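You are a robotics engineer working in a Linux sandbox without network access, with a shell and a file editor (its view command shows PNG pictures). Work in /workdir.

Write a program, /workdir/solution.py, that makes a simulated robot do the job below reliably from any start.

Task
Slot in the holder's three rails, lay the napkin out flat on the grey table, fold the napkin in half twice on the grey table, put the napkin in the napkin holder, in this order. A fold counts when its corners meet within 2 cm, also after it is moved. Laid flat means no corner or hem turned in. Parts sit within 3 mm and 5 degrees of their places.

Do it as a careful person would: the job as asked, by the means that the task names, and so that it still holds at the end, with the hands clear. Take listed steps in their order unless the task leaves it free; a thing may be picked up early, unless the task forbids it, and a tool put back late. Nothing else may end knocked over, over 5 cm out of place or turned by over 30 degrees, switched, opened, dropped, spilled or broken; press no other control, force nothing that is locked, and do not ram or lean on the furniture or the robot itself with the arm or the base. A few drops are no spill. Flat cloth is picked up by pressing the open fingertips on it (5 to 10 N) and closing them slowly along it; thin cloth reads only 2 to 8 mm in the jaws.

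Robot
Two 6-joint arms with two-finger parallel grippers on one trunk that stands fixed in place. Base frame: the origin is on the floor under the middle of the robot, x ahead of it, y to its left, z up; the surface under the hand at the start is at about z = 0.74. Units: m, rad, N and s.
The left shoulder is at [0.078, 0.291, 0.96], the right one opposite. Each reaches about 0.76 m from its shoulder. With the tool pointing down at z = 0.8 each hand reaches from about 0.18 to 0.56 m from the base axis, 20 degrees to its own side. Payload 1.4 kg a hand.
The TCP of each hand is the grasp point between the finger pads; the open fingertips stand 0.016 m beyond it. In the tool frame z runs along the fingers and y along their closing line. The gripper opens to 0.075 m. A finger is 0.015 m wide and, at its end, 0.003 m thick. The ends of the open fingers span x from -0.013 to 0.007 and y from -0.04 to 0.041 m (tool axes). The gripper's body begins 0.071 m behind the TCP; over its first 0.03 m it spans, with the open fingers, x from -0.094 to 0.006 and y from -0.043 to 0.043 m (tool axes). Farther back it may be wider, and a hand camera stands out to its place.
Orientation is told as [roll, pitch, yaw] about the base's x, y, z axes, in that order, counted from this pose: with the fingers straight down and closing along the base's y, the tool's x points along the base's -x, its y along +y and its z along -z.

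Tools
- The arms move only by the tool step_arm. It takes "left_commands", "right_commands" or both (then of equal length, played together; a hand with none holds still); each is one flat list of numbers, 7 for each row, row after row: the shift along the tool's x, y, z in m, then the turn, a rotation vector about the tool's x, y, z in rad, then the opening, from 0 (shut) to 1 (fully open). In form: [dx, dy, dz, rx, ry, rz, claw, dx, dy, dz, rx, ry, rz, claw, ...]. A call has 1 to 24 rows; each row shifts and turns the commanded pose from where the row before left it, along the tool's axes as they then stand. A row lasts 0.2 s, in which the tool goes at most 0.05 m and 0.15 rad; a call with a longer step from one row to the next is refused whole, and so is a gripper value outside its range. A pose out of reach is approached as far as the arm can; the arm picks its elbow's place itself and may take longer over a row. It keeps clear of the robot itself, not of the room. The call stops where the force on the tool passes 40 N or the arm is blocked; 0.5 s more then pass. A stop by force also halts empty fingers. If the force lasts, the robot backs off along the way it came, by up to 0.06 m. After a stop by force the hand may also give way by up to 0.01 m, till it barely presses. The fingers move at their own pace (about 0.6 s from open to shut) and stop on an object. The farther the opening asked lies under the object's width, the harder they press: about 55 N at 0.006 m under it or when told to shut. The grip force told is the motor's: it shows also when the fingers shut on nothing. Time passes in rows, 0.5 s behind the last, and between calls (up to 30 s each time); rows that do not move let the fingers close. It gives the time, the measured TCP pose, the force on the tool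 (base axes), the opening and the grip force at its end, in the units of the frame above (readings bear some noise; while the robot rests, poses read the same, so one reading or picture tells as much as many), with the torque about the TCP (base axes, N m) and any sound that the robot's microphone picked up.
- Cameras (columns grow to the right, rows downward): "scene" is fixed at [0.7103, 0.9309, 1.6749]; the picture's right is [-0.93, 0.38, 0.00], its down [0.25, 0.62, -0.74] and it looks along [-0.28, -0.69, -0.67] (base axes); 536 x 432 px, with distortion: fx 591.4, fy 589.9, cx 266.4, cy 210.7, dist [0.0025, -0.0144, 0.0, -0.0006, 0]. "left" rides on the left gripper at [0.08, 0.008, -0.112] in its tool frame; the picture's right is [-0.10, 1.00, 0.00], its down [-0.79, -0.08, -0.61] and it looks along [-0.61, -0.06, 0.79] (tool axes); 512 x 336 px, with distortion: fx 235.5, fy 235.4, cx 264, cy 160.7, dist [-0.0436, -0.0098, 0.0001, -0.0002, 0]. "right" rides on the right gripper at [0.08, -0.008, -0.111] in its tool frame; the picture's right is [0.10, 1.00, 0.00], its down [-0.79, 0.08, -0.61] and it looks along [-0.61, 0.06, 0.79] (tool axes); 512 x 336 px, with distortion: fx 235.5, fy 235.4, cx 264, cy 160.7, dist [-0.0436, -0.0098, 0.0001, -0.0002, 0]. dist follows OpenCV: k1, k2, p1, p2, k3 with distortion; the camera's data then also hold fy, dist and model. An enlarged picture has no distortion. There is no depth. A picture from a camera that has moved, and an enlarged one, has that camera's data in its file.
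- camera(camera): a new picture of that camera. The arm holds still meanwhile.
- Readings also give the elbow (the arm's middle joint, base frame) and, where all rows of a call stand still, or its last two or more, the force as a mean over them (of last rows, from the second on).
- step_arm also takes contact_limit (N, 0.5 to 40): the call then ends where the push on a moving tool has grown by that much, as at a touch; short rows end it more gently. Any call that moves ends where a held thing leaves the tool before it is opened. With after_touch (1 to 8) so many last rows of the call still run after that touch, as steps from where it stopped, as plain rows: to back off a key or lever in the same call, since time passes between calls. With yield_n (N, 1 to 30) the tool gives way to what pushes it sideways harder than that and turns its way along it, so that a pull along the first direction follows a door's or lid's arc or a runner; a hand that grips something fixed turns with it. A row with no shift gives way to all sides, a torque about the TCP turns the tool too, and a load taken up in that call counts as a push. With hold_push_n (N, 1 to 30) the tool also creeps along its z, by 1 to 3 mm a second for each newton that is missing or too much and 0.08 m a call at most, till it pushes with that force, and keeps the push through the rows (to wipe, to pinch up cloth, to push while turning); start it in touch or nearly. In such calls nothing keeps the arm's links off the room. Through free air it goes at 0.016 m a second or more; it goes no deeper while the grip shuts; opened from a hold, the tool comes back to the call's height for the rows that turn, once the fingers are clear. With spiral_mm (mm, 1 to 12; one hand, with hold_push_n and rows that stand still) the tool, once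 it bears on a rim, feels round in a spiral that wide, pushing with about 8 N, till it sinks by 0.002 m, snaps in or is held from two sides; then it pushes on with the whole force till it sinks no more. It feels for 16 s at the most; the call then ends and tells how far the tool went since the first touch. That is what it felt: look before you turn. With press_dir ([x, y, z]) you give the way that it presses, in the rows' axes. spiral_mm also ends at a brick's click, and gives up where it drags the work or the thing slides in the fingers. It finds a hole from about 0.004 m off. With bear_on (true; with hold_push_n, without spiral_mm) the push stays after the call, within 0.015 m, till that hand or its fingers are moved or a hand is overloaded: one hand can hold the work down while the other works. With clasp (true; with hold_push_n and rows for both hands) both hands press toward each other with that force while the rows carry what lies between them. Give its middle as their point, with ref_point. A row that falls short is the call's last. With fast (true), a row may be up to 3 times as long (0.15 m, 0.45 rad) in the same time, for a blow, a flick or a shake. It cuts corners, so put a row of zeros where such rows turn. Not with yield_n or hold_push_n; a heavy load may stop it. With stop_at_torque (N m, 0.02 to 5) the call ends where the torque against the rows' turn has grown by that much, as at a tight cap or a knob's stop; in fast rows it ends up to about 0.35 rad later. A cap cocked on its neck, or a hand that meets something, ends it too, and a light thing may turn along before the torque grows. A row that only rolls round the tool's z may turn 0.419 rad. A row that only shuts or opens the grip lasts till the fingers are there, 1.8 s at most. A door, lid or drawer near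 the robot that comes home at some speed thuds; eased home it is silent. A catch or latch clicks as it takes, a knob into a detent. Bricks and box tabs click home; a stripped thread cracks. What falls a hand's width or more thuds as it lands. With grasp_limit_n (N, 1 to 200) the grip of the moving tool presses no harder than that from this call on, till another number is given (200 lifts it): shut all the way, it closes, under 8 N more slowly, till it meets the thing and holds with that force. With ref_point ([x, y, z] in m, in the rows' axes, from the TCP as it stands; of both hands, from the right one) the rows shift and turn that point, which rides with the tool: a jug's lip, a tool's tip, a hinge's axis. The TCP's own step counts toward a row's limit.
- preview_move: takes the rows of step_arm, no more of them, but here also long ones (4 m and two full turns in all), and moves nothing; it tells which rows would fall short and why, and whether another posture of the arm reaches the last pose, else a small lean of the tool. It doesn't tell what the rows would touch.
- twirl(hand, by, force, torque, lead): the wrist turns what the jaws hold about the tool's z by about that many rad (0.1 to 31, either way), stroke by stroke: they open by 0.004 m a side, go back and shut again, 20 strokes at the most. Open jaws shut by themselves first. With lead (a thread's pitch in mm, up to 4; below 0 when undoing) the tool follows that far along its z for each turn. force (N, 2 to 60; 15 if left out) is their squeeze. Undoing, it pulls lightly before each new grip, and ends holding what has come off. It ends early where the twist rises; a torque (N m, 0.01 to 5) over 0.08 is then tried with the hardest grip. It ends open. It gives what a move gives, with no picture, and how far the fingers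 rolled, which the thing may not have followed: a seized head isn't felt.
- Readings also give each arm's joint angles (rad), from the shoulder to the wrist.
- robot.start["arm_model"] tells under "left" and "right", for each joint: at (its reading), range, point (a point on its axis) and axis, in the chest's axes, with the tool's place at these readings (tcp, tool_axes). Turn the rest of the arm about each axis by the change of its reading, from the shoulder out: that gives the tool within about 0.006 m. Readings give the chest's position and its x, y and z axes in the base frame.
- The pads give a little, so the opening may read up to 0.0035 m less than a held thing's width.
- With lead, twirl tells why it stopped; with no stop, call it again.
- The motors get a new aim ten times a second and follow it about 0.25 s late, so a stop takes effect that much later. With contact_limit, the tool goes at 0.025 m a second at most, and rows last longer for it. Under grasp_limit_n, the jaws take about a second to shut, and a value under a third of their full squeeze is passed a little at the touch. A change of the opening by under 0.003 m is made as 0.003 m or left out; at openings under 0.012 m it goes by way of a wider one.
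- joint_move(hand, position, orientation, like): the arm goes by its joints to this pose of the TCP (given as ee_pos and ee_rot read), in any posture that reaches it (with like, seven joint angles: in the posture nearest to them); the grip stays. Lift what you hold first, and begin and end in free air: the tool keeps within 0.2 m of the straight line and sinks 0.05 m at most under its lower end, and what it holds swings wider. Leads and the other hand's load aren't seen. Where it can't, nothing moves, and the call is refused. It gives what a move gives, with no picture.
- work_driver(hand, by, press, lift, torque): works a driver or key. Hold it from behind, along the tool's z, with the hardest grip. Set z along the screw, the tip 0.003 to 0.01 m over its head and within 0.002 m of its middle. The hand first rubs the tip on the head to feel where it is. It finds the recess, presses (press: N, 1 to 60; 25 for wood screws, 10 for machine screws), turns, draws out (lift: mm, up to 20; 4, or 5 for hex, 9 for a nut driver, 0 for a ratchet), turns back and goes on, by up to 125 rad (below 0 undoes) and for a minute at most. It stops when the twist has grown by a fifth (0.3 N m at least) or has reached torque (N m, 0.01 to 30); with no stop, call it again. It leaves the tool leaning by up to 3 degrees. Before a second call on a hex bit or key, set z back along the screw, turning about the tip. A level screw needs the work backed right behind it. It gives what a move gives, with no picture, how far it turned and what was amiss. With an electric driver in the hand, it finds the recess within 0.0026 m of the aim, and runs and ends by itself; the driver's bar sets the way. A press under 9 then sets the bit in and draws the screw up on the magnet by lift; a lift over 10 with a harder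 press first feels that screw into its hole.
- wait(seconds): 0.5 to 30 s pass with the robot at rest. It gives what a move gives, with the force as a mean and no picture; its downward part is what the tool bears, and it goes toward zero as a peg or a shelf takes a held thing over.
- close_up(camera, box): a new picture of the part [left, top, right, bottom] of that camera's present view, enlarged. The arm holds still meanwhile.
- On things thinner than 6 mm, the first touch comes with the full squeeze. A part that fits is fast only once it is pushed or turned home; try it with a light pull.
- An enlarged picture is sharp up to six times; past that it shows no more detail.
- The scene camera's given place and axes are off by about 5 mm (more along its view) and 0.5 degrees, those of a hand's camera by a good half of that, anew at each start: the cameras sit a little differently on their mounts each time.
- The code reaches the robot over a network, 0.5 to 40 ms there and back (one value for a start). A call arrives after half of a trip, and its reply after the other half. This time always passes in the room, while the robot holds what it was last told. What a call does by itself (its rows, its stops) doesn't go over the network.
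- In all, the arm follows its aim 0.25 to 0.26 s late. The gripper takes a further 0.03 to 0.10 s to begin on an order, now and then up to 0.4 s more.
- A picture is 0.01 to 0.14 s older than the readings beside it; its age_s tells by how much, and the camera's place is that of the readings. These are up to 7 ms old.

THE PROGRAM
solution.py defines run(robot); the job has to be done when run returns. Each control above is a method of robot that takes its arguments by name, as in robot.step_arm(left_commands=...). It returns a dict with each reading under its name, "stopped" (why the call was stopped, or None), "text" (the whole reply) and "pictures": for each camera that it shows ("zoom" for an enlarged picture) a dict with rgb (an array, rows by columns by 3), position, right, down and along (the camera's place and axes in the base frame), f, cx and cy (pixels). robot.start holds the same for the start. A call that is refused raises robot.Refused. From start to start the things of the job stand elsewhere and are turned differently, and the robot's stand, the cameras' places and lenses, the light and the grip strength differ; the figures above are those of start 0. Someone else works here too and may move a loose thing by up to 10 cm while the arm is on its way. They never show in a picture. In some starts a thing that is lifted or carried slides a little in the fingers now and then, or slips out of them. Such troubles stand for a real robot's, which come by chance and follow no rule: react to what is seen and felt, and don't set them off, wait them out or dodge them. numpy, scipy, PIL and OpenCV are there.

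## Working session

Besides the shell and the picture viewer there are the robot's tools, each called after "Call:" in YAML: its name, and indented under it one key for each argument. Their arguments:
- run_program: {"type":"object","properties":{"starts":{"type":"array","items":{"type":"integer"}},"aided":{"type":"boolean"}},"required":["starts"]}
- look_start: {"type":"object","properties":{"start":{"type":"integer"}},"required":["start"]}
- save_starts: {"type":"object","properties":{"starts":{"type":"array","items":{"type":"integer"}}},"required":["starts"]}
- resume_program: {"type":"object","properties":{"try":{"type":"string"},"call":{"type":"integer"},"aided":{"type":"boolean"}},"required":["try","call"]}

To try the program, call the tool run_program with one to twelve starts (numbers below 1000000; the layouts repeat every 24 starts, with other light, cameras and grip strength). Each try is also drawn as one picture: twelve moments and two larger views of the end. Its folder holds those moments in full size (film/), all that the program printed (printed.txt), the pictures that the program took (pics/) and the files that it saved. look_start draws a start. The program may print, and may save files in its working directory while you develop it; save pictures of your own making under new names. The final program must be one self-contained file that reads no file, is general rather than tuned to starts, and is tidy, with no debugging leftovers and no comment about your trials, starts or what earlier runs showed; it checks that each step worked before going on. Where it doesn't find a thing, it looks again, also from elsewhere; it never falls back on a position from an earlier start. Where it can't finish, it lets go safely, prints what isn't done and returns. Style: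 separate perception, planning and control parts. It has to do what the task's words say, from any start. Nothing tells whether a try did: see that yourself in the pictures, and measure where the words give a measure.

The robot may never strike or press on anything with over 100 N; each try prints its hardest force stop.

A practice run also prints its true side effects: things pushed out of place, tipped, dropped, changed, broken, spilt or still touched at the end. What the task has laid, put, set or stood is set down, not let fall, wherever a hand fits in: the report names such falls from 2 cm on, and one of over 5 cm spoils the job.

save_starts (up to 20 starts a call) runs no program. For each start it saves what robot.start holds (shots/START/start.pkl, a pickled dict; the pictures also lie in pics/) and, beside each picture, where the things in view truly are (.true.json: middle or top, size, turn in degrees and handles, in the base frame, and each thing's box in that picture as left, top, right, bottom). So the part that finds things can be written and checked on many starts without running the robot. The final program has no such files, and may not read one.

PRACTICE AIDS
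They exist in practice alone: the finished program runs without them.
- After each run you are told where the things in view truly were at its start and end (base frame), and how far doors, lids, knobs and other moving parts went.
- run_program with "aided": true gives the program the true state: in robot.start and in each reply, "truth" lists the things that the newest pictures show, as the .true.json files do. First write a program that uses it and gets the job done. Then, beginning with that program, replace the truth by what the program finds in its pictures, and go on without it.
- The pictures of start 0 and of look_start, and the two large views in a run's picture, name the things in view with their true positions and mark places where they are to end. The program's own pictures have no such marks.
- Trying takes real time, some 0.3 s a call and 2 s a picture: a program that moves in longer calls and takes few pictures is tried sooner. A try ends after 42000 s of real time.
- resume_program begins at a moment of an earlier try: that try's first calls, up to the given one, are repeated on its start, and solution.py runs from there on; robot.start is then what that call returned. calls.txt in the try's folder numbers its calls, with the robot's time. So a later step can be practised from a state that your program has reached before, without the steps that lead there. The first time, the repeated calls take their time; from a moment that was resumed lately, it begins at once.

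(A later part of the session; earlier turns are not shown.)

View /workdir/view/a.png

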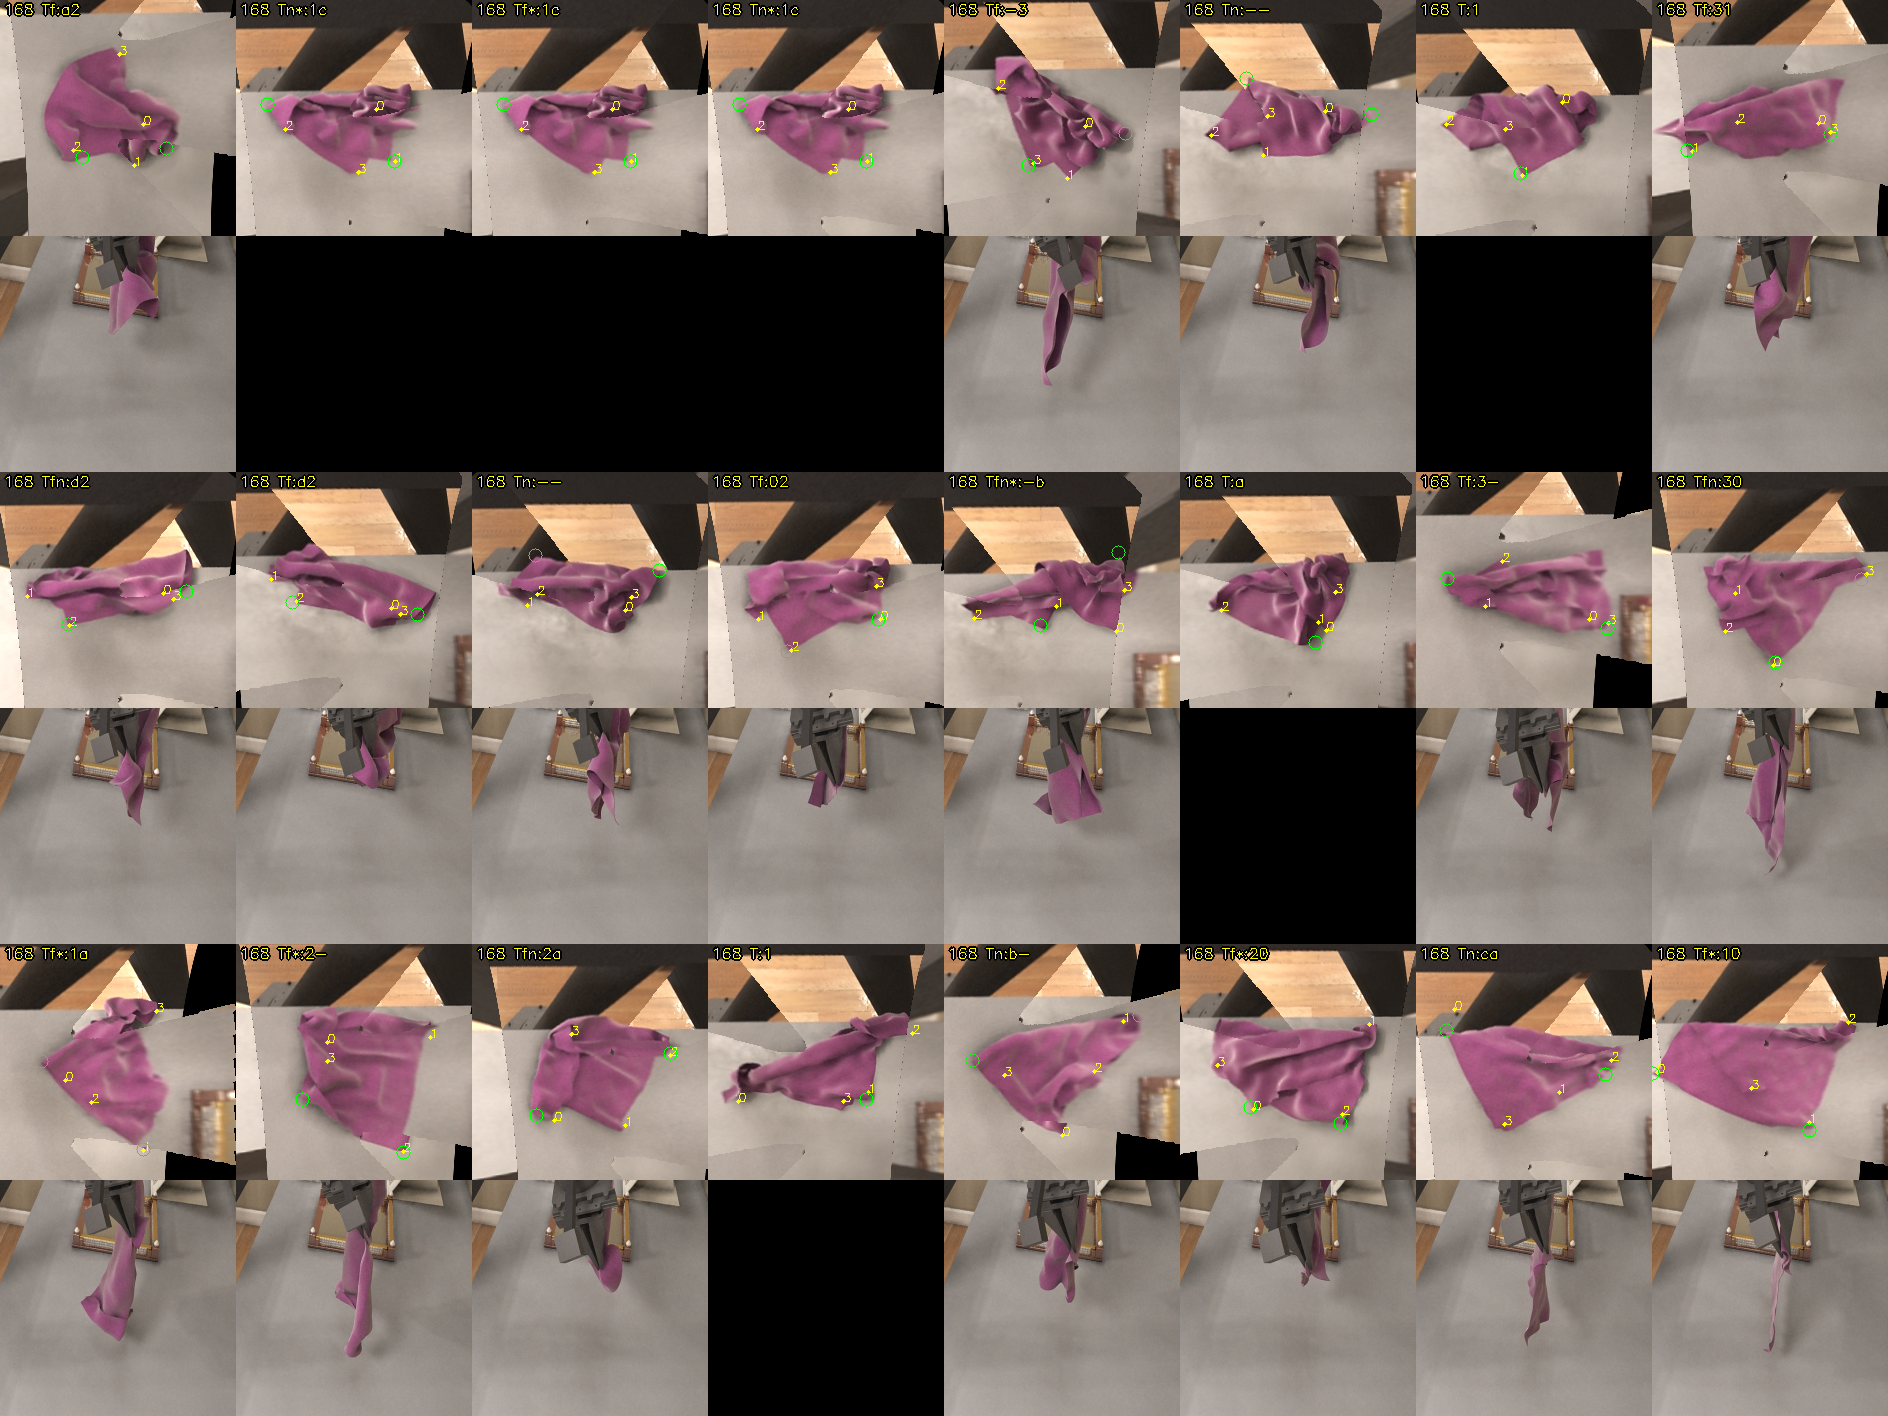

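```bash
cd /workdir && wc -l parts/*
```

```text
    18 parts/base0.py
    93 parts/dev.py
    35 parts/p00_head.py
    66 parts/p05_dev.py
    95 parts/p10_geometry.py
   192 parts/p20_view.py
   103 parts/p22_holder.py
    93 parts/p24_calibration.py
   116 parts/p26_rails.py
   114 parts/p30_napkin.py
    76 parts/p32_sheet.py
    51 parts/p34_hems.py
   108 parts/p40_kin.py
   132 parts/p42_poses.py
   223 parts/p44_grips.py
   112 parts/p45_folds.py
   103 parts/p46_slots.py
   246 parts/p60_control.py
   210 parts/p70_job.py
   158 parts/p72_cloth.py
   206 parts/p74_spread.py
   241 parts/p76_rails.py
   265 parts/p78_fold.py
    47 parts/p90_run.py
  3103 total
```

```bash
cd /workdir && cat parts/p74*
```

```text
class Spreader:
    """Lays the napkin out flat: takes two corners, lets it hang from them and draws it down on the table.

    The pinched hem lands turned in. It is slid over the table's edge, where it falls open, and drawn back."""

    HANG, FREE = 0.32, NAPKIN_SIDE - Grip.CREST - 0.031
    ACROSS = direction(np.pi / 2)
    ROUNDS = 60

    def __init__(self, bench):
        self.bench, self.rig, self.hands = bench, bench.rig, ClothHands(bench)
        self.shun, self.slides, self.combs, self.turns = [], 0, 0, 0

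    def lay_flat(self, folded=False, anew=False):
        """Gives the napkin as a sheet, once it lies flat. folded tells that it lies in layers; anew, it is taken up in any case."""
        bench, best, stale = self.bench, 0.0, 0
        self.shun, self.combs, self.turns = [], 2, 0
        for number in range(self.ROUNDS):
            sheet = None if anew and number == 0 else bench.see_sheet(Pose(self.middle), SPREAD)
            if sheet is not None and sheet.is_neat(SPREAD):
                checkpoint(bench, f'flat_{DEV["calls"]}'); log('FLAT')  #DEV
                return Sheet(sheet.frame, SPREAD)
            DEV['tag'] = f'survey{number}'  #DEV
            napkin = bench.find_napkin(self.middle)
            checkpoint(bench, f'round_{DEV["calls"]}')  #DEV
            share = napkin.area / NAPKIN_SIDE ** 2
            log(f'AREA {share:.2f}')  #DEV
            if self.take_out(napkin, number) or self.comb(napkin) or share > 0.85 and self.turn(sheet):
                continue
            best, stale = (share, 0) if share > best + 0.04 else (best, stale + 1)
            afresh = stale > (5 if best < 0.75 else 7)
            self.try_once(napkin, Grip.NARROW if share < 0.62 and (stale + folded) % 2 else Grip.WIDE, afresh)
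            best, stale = best * (not afresh), stale - (self.slides > 0)
        raise Halt("the napkin is not laid out flat")

    def take_out(self, napkin, number):
        """Tows a napkin that lies in the holder out onto the table. Tells whether it lay there."""
        bench, arm, holder = self.bench, self.rig.left, self.bench.holder
        if np.abs(holder.inverse() @ napkin.centre)[:2].max() > BASE_HALF - 0.02:
            return False
        spot = np.clip(holder.inverse() @ napkin.spots(direction(-2.36 + 1.2 * np.sin(2 * number)))[0], -0.065, 0.065)
        raised = pinch_pose(arm, holder @ at_height(spot, POST_TOP), heading(outward(arm, holder.p)), 0.8, holder)[0]
        log('TAKEOUT', spot, raised is not None)  #DEV
        if raised is None:
            return False
        pose = raised.shifted((BASE_TOP - POST_TOP) * UP)
        bench.rest([self.rig.right])
        bench.travel({arm: hovering(pose)}, Grip.NARROW)
        if not self.hands.pinch({arm: pose}, Grip.NARROW + 0.01 * (number % 2)):
            self.rig.go(arm, arm.goal.shifted(0.14 * UP), speed=0.02, free=False)
            self.tow(arm)
        return True

    def comb(self, napkin):
        """Opens the hem of a napkin that was just laid, or draws in what then still hangs over the edge. Tells whether it did."""
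        comb, strokes = Comb(self.bench.arms, napkin, self.bench.holder), None
        if comb.spread and self.combs == 0:
            strokes = comb.push_and_pull(self.middle)
        elif comb.spread and self.combs == 1 and comb.nears.min() < comb.edge + 0.005:
            strokes = [comb.pull(self.middle)]
        self.combs += 1
        if not strokes or not all(strokes):
            return False
        self.hands.press_along(*strokes)
        return True

    def turn(self, sheet):
        """Gives a spread sheet a quarter turn that brings a flap toward the table's edge, to be opened there. Tells whether it did.

        A flap that has been over the edge is folded upward: then the far hem is to be taken, which turns the sheet over."""
        if sheet is None:
            return False
        flaps = sheet.frame.inverse() @ sheet.ragged(SPREAD)
        far = flaps[flaps[:, 0] > -0.1]
        if abs(self.turns) == 3 or len(far) == 0 and sheet.has_size(SPREAD):
            self.shun += [(sheet.at(-1, side), 4.0) for side in (-1, 1)]
            log('FLIP')  #DEV
            return False
        way = np.sign(self.turns) or (-1 if far[:, 1].sum() < 0 else 1)
        frames = [sheet.frame, flat_pose(self.middle - 0.04 * self.ACROSS, way * np.pi / 4), flat_pose(self.middle, way * 1.65)]
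        strokes = plan_turn(self.bench.arms, frames, self.bench.holder)
        log('TURN', way, bool(strokes))  #DEV
        if strokes:
            self.hands.press_along(*strokes)
            self.turns, self.combs = self.turns + way, 0
        return bool(strokes)

    @property
    def near(self):
        """How far ahead the near hem is to lie, for the left hand to reach the far one."""
        x, y, _ = self.bench.holder.p
        return max(np.interp(y, (0.15, 0.2), (0.22, 0.245)), x - TABLE_BEFORE + 0.008)

    @property
    def middle(self):
        return self.place(self.near + NAPKIN_SIDE / 2, 0.0)

    def place(self, x, height, width=NAPKIN_SIDE):
        """The middle of a hem that lies across the table, beside the holder."""
        return np.array([x, min(self.bench.holder.p[1] - BASE_HALF - 0.04, 0.04) - max(width, NAPKIN_SIDE) / 2, TABLE_Z + height])

    def aim(self, grips):
        """Hovers over the grips and finds their tips again from close by. Tells whether the cloth is still there."""
        self.bench.travel({grip.arm: hovering(grip.pose) for grip in grips}, JAW_TRAVEL)
        DEV['tag'] = 'hover'  #DEV
        for grip in grips:
            sight = Sight(self.rig.look(grip.arm.name))
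            region = np.linalg.norm(TABLE_CHART.points(TABLE_Z) - grip.point, axis=-1) < 0.06
            near = [corner for corner in sight.corners(region)
                    if norm(corner.point - grip.corner.point) < 0.04 and corner.inward @ grip.corner.inward > 0.6]
            corner = min(near, key=lambda c: c.flaw + 50 * norm(c.point - grip.corner.point), default=None)
            if corner is not None and corner.flaw < 3.5:
                log('  re-aim', grip.arm.name, ((corner.point - grip.corner.point) * 1000).round(), f'{grip.corner.flaw:.1f} -> {corner.flaw:.1f}')  #DEV
                corner.flaw = min(corner.flaw, grip.corner.flaw)
                grip.corner = corner
            if not grip.place(sight.cloth | ~sight.known & region, self.bench.holder):
                return False
        return True

    def take(self, grips):
        """Pinches the cloth at the grips. Gives those that hold it."""
        empty = grips
        for tilt in (0.0, 0.02, -0.02):
            if not empty or not self.aim(empty):
                break
            arms = self.hands.pinch({grip.arm: tilted(grip.pose, tilt) for grip in empty}, grips[0].opening,
                                    [grip.arm for grip in empty if grip.corner.flaw < 1.8])
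            empty = [grip for grip in empty if grip.arm in arms]
        return [grip for grip in grips if grip not in empty]

    def tow(self, arm):
        """Lets the napkin hang from one hand and lays it down across the table."""
        first, last = self.place(0.42, self.HANG) + 0.1 * self.ACROSS, self.place(0.42, 0.015) - 0.2 * self.ACROSS
        if arm is self.rig.left:
            first[1], last[1] = max(last[1], -0.22), first[1] + 0.03
        yaw = np.clip(tool_yaw(arm.goal), *np.sort([-1.6 * arm.side, 0.6 * arm.side]))
        self.rig.go(arm, arm.goal.shifted(max(0.0, TABLE_Z + 0.1 - arm.tip[2]) * UP))
        self.bench.rest([self.rig.other(arm)])
        self.bench.travel({arm: carry_pose(first, yaw)})
        self.rig.go(arm, carry_pose(last, yaw), speed=0.03)
        self.hands.let_go([arm], 0.04)

    def hang(self, grips, top):
        """Lifts both grips till the hem hangs across at top, and draws it taut. Gives the hands' yaws and span."""
        rig, hands = self.rig, self.hands
        begin = {grip.arm: tool_yaw(grip.pose) for grip in grips}
        yaws = {grip.arm: begin[grip.arm] + wrap(-grip.arm.side * np.pi / 2 - heading(grip.hem)) for grip in grips}
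        line, middle = rig.left.tip - rig.right.tip, at_height((rig.left.tip + rig.right.tip) / 2, TABLE_Z + 0.12)
        span = min(norm(line) - 0.005, 0.33)
        rig.move({arm: Way(arm.goal.shifted(0.08 * UP)) for arm in yaws},
                 *[hands.abreast({arm: begin[arm] + part * (yaws[arm] - begin[arm]) for arm in yaws}, middle + part * (top - middle),
                                 direction(heading(line) + part * wrap(np.pi / 2 - heading(line))), span + part * max(0.0, 0.18 - span))
                   for part in (0.25, 0.5, 0.75, 1.0)], speed=0.03)
        span = hands.stretch(yaws, top, self.ACROSS, max(span, 0.18), 0.4)
        zoom(rig, 'z-hang', top - 0.15 * UP, 0.2); log(f'HANG span {span:.3f} yaws {np.round(list(yaws.values()), 2)}')  #DEV
        return yaws, span

    def draw_down(self, yaws, span, stations):
        """Takes both hands through stations of x, height and tilt. Tells whether they still hold the napkin."""
        if len(self.hands.holding()) == 2:
            self.rig.move(*[self.hands.abreast(yaws, self.place(x, height, span + 0.025), self.ACROSS, span, tilt)
                            for x, height, tilt in stations], speed=0.025, free=False)
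        return len(self.hands.holding()) == 2

    def lay(self, grips):
        """Draws the hanging napkin down on the table, toward the robot. Tells whether both hands kept it."""
        last = max(self.bench.holder.p[0] - TABLE_BEFORE + 0.035, NEAREST_X)
        first, tilt = last + 0.365, 0.8
        yaws, span = self.hang(grips, self.place(first - 0.08, self.HANG))
        touched = (last + self.FREE - 0.03, self.FREE - 0.015, 0.7 * tilt)
        stations = [(first, self.FREE + 0.04, tilt), (first, self.FREE + 0.02, tilt), *np.linspace(touched, (last, 0.012, -0.5), 5)]
        if not self.draw_down(yaws, span, stations):
            return False
        self.hands.let_go(list(yaws))
        return True

    def try_once(self, napkin, opening, afresh):
        """Takes the napkin up and lays it down again; afresh, by one corner alone. Slides it nearer first where that pays."""
        bench, holder = self.bench, self.bench.holder
        hems = [] if afresh else likely_hems(napkin, self.shun)
        cost, grips = choose_grips(napkin, hems, bench.arms, holder, opening)
        log('  hems', [(round(c, 1), a.point[:2].round(2).tolist(), b.point[:2].round(2).tolist()) for c, a, b in hems[:3]], round(cost, 1))  #DEV
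        if hems and cost > hems[0][0] + 1.2 and self.slides < 2:
            motion = bring_within_reach(napkin, *hems[0][1:], holder)
            if self.hands.slide(napkin.spots(unit(motion @ napkin.centre - napkin.centre)), motion):
                self.shun, self.slides = [(motion @ place, cost) for place, cost in self.shun], self.slides + 1
                return
        grips, self.slides = grips or choose_tow(napkin, bench.arms, holder, opening, self.shun), 0
        if not grips:
            raise Halt("the napkin lies out of reach")
        log('GRIPS', [(g.corner.point[:2].round(3).tolist(), round(g.corner.flaw, 1), round(float(g.cost), 2)) for g in grips], f"toward{'f' * bool(len(grips) == 2 and np.cross(grips[1].point - grips[0].point, napkin.centre - grips[0].point)[2] < 0)}{'n' * (opening < .05)}{'*' * (len(grips) == 2 and hold_hem(grips))}:{corner_ids(grips)}")  #DEV
        bench.rest([self.rig.other(grips[0].arm)] if len(grips) == 1 else [])
        held = self.take(grips)
        if len(held) < len(grips) and (not held or napkin.area > 0.4 * NAPKIN_SIDE ** 2):
            log('TAKE failed')  #DEV
            for grip in held:
                self.hands.unpinch([grip.arm], opening)
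            self.shun += [(grip.corner.point, 1.5) for grip in grips if grip not in held]
            return
        self.shun, self.combs, self.turns = [], 0, 0
        if len(held) < 2 or not self.lay(held):
            for arm in self.hands.holding():
                log('TOW')  #DEV
                self.tow(arm)
```

```bash
cd /workdir && cat parts/p44*
```

```text
# =============================================================================
# Planning: where to take the napkin
# =============================================================================

class Grip:
    """A pinch of cloth next to a tip of its outline. It raises a pleat along the hem that runs most nearly toward `toward`.

    Wide jaws take all layers, narrow ones often just the uppermost."""

    WIDE, NARROW, CREST = 0.068, 0.046, 0.046

    def __init__(self, arm, corner, toward, opening):
        self.arm, self.corner, self.toward, self.opening = arm, corner, toward, opening
        self.pose, self.cost = None, np.inf

    @property
    def point(self):
        return self.pose @ FINGERTIP

    @property
    def at_corner(self):
        return self.corner.flaw < 2.6

    @property
    def hem(self):
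        return max(self.corner.hems, key=lambda hem: hem @ self.toward) if self.at_corner else self.toward

    def plan(self, cloth, holder, lean=0.0):
        """Finds how the hand can stand at the tip, and where. Tells whether it can."""
        point = at_height(self.corner.point + 0.06 * self.corner.inward - 0.028 * self.hem, TABLE_Z)
        self.pose, self.cost = pinch_pose(self.arm, point, heading(self.hem), 1.6, holder, lean)
        if self.cost > 0.6:
            pose, cost = pinch_pose(self.arm, point, heading(-self.hem), 0.55, holder, -lean)
            if cost + 0.3 < self.cost:
                self.pose, self.cost = pose, cost + 0.3
        return self.pose is not None and self.place(cloth, holder)

    def place(self, cloth, holder, margin=0.006):
        """Shifts the pinch to the place nearest to the tip that has both fingers on the cloth. Tells whether there is one."""
        tip, closing = self.corner.point, self.pose.R[:, 1]
        inset = self.CREST - margin if self.at_corner else self.opening / 2 + 0.003
        pads = np.array([side * inset * closing + s * unit(np.cross(closing, UP)) for side in (-1, 1) for s in (-0.006, 0.006)])
        shifts = Chart((-0.07, -0.07), (0.07, 0.07), 0.002).points(0.0).reshape(-1, 3)
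        depth = ndimage.distance_transform_edt(cloth) * TABLE_CHART.cell
        index = TABLE_CHART.index((tip + shifts)[:, None] + pads)
        fits = ndimage.map_coordinates(depth, np.moveaxis(index, -1, 0), order=1).min(axis=1) > margin
        fits &= np.abs(holder.inverse() @ ((tip + shifts)[:, None] + pads))[..., :2].max(axis=-1).min(axis=1) > BASE_HALF + 0.012
        fits &= ((tip + shifts)[:, None] + pads)[..., 0].min(axis=1) > holder.p[0] - TABLE_BEFORE + 0.005
        if not fits.any():
            return False
        point = at_height(tip + shifts[fits][np.linalg.norm(shifts[fits], axis=1).argmin()], TABLE_Z)
        pose = tip_pose(point, self.pose.R)
        if not can_pinch(self.arm, pose, holder):
            pose = pinch_pose(self.arm, point, tool_yaw(pose), 0.27, holder)[0]
        self.pose = self.pose if pose is None else pose
        return pose is not None


def backed_off(pose, back=0.09):
    return pose.shifted(-back * pose.R[:, 2])


def hovering(pose):
    return pose.shifted(0.08 * UP)


def grip_choices(napkin):
    """The corner-like tips, and the outermost points all round."""
    choices = [corner for corner in napkin.corners if corner.flaw < 3.5]
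    for angle in np.arange(0, 2 * np.pi, np.pi / 8):
        tip = napkin.points[(napkin.points @ direction(angle)).argmax()]
        if all(norm(tip - other.point) > 0.03 for other in choices):
            inward = unit(napkin.points[np.linalg.norm(napkin.points - tip, axis=1) < 0.04].mean(axis=0) - tip)
            choices.append(Corner(tip, inward, (rot(0.7 * UP) @ inward, rot(-0.7 * UP) @ inward), 4.5))
    return choices


def hem_side(napkin, one, two):
    """The direction, square to the line between two tips, in which less cloth lies beyond it, and how far that reaches."""
    normal = unit(np.cross(two.point - one.point, UP))
    return min(((sign * normal, ((napkin.points - one.point) @ (sign * normal)).max()) for sign in (1, -1)), key=lambda side: side[1])


def tip_cost(corner, shun):
    """Small for a tip that looks like one of the napkin's own corners. shun lists places, each with a cost of its own."""
    return 2.25 * np.log(np.clip(corner.flaw, 0.8, 4.5)) + sum(cost for place, cost in shun if norm(corner.point - place) < 0.06)


def likely_hems(napkin, shun):
    """Pairs of tips, the left one first, each with a cost that is small if they may well be the corners of one hem."""
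    pairs, share = [], napkin.area / NAPKIN_SIDE ** 2
    for one, two in itertools.combinations(sorted(grip_choices(napkin), key=lambda corner: -corner.point[1]), 2):
        spare = norm(two.point - one.point) - NAPKIN_SIDE
        if spare > -0.18:
            cost = share * (47 * hem_side(napkin, one, two)[1] + 36 * max(0.0, -spare)) + 66 * np.clip(spare - 0.01, 0.0, 0.1)
            pairs.append((cost + tip_cost(one, shun) + tip_cost(two, shun) + 3 * share * unit(two.point - one.point)[1], one, two))
    return sorted(pairs, key=lambda pair: pair[0])


def choose_grips(napkin, hems, arms, holder, opening):
    """The cost of the likeliest of these hems that the hands reach, and a grip for each hand on it. None if they reach none."""
    best = (np.inf, None)
    for cost, one, two in hems[:12]:
        line, outer = unit(two.point - one.point), hem_side(napkin, one, two)[0]
        if cost > best[0] or line[1] > -0.1:
            continue
        grips = [Grip(arm, corner, unit(arm.side * line + 0.35 * outer * (corner.flaw < 2.6)), opening) for arm, corner in zip(arms, (one, two))]
        for lean in (0.0, 0.3, 0.6):
            if not all(grip.plan(napkin.mask, holder, lean) for grip in grips):
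                break
            if clearance({grip.arm: grip.pose for grip in grips}) > 0.035:
                best = min(best, (cost + sum(2 * max(0.0, grip.cost - 0.4) for grip in grips), grips), key=lambda pair: pair[0])
                break
    return best


def bring_within_reach(napkin, one, two, holder):
    """The motion of the napkin on the table that sets these two tips abreast before the hands, beside the holder."""
    turn = Pose().turned(np.clip(wrap(np.pi / 2 - heading(one.point - two.point)), -0.8, 0.8) * UP, napkin.centre)
    tips, points = turn @ np.array([one.point, two.point]), turn @ napkin.points
    ahead = max(np.clip(tips[:, 0].mean(), 0.32, 0.47) - tips[:, 0].mean(), holder.p[0] - TABLE_BEFORE - 0.03 - points[:, 0].min())
    aside = min(-0.06 - tips[:, 1].mean(), holder.p[1] - BASE_HALF - 0.03 - points[:, 1].max())
    return turn.shifted([ahead, aside, 0.0])


def stroke(arm, spot, motion, yaws, holder):
    """The arm's poses that take a spot on the table along with a motion, from the first of these yaws that it can. Or None."""
    frames = [Pose(spot).toward(motion @ Pose(spot), part) for part in (0.0, 0.33, 0.67, 1.0)]
    for yaw in yaws:
        poses = [pinch_pose(arm, frame.p, yaw + frame.yaw, 0.0, holder, np.interp(frame.p[0], (0.29, 0.39), (-0.4, 0.0)))[0]
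                 for frame in frames]
        if None not in poses:
            return poses
    return None


def plan_slide(arms, spots, motion, holder):
    """One arm's stroke that takes one of these spots along with a motion. None if no arm can."""
    for spot in spots:
        middle = (2 * spot + motion @ spot) / 3
        for arm in sorted(arms, key=lambda arm: norm(spot + motion @ spot - 2 * arm.chain.base)):
            yaws = heading(outward(arm, middle)) - motion.yaw / 2 + np.array([0.0, 0.5, -0.5, 1.0, -1.0, 1.5, -1.5])
            poses = stroke(arm, spot, motion, yaws, holder)
            if poses:
                return {arm: poses}
    return None


def plan_turn(arms, frames, holder):
    """Strokes of both hands that take the spread napkin from each of these frames to the next. None if the arms can't."""
    strokes = []
    for begin, end in zip(frames, frames[1:]):
        motion = end @ begin.inverse()
        for across in np.pi / 2 - motion.yaw / 2 + np.array([0.0, 0.3, -0.3, 0.6, 0.9]):
            both = {arm: stroke(arm, begin.p + 0.115 * arm.side * direction(across), motion,
                                -motion.yaw / 2 - arm.side * np.array([0.3, 0.6, 0.0, 0.9]), holder) for arm in arms}
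            if all(both.values()) and min(clearance(dict(zip(both, poses))) for poses in zip(*both.values())) > 0.03:
                strokes.append(both)
                break
        else:
            return None
    return strokes


class Comb:
    """Strokes of both hands that push a spread napkin's near hem over the table's edge, and pull it back by the far one.

    ends has, for each hand, the near and the far end of the cloth in its lane."""

    INSET = 0.045

    def __init__(self, arms, napkin, holder):
        self.holder, self.edge = holder, holder.p[0] - TABLE_BEFORE
        x, y, _ = napkin.points.T
        self.ends = {}
        for arm in arms:
            lane = napkin.centre[1] + np.clip(np.ptp(y[np.abs(x - napkin.centre[0]) < 0.004]) / 2 - 0.065, 0.075, 0.095) * arm.side
            tracks = [x[np.abs(y - lane - finger) < 0.004] for finger in (-0.03, 0.03)]
            if min(map(len, tracks)) > 0:
                ends = max(map(min, tracks)), min(map(max, tracks))
                self.ends[arm] = np.array([[end, lane, TABLE_Z] for end in ends])
        self.nears, self.fars = np.array([ends[:, 0] for ends in self.ends.values()]).reshape(-1, 2).T
        self.spread = len(self.ends) == 2 and (self.fars - self.nears).min() > 0.19

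    def both(self, spots, motion):
        strokes = {arm: stroke(arm, spot, motion, -arm.side * np.array([0.0, 0.3, 0.6]), self.holder) for arm, spot in spots.items()}
        return strokes if all(strokes.values()) else None

    def push_and_pull(self, middle):
        """Both strokes, or None if the arms can't make them. The first comes back till most of the cloth lies on the table."""
        tuck = NAPKIN_SIDE - (self.fars - self.nears).min()
        way = min(self.nears.max() + np.clip(tuck + 0.035, 0.085, 0.125), self.fars.min() - 0.125) - self.edge
        pushed = min(way, self.fars.min() - self.edge - 0.185)
        spots = {arm: np.array([max(self.edge + 0.018, 0.2) + way, *ends[0, 1:]]) for arm, ends in self.ends.items()}
        out, back = (self.both(spots, Pose([-length, 0.0, 0.0])) for length in (way, pushed))
        pull = self.pull(middle, pushed, (way - pushed) / 3)
        log('COMB', (self.nears * 1000).round(), (self.fars * 1000).round(), f'edge {self.edge:.3f} way {way:.3f} {pushed:.3f}', bool(out), bool(pull))  #DEV
        return [{arm: out[arm] + back[arm][-1:] for arm in out}, pull] if out and back and pull else None

    def pull(self, middle, pushed=0.0, deeper=0.0):
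        """The stroke that squares the far hem, and draws the napkin as near to this middle as the arms can. Or None."""
        inset = self.INSET + deeper
        spots = {arm: ends[1] - [pushed + inset, 0.0, 0.0] for arm, ends in self.ends.items()}
        left, right = spots.values()
        line = flat_pose((left + right) / 2, np.clip(heading(left - right) - np.pi / 2, -0.2, 0.2))
        for short in (-0.02, 0.0, 0.02, 0.04):
            strokes = self.both(spots, Pose(middle + [NAPKIN_SIDE / 2 - inset - short, 0.0, 0.0]) @ line.inverse())
            if strokes:
                log('PULL', short, round(line.yaw, 2))  #DEV
                return strokes
        return None


def choose_tow(napkin, arms, holder, opening, shun):
    """A grip for one hand, on the likeliest corner that it reaches, in a list that is empty if there is none."""
    for corner in sorted(grip_choices(napkin), key=lambda corner: tip_cost(corner, shun)):
        for arm in sorted(arms, key=lambda arm: norm((corner.point - arm.chain.base)[:2])):
            grip = Grip(arm, corner, outward(arm, corner.point), opening)
            if grip.plan(napkin.mask, holder):
                return [grip]
    return []
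```

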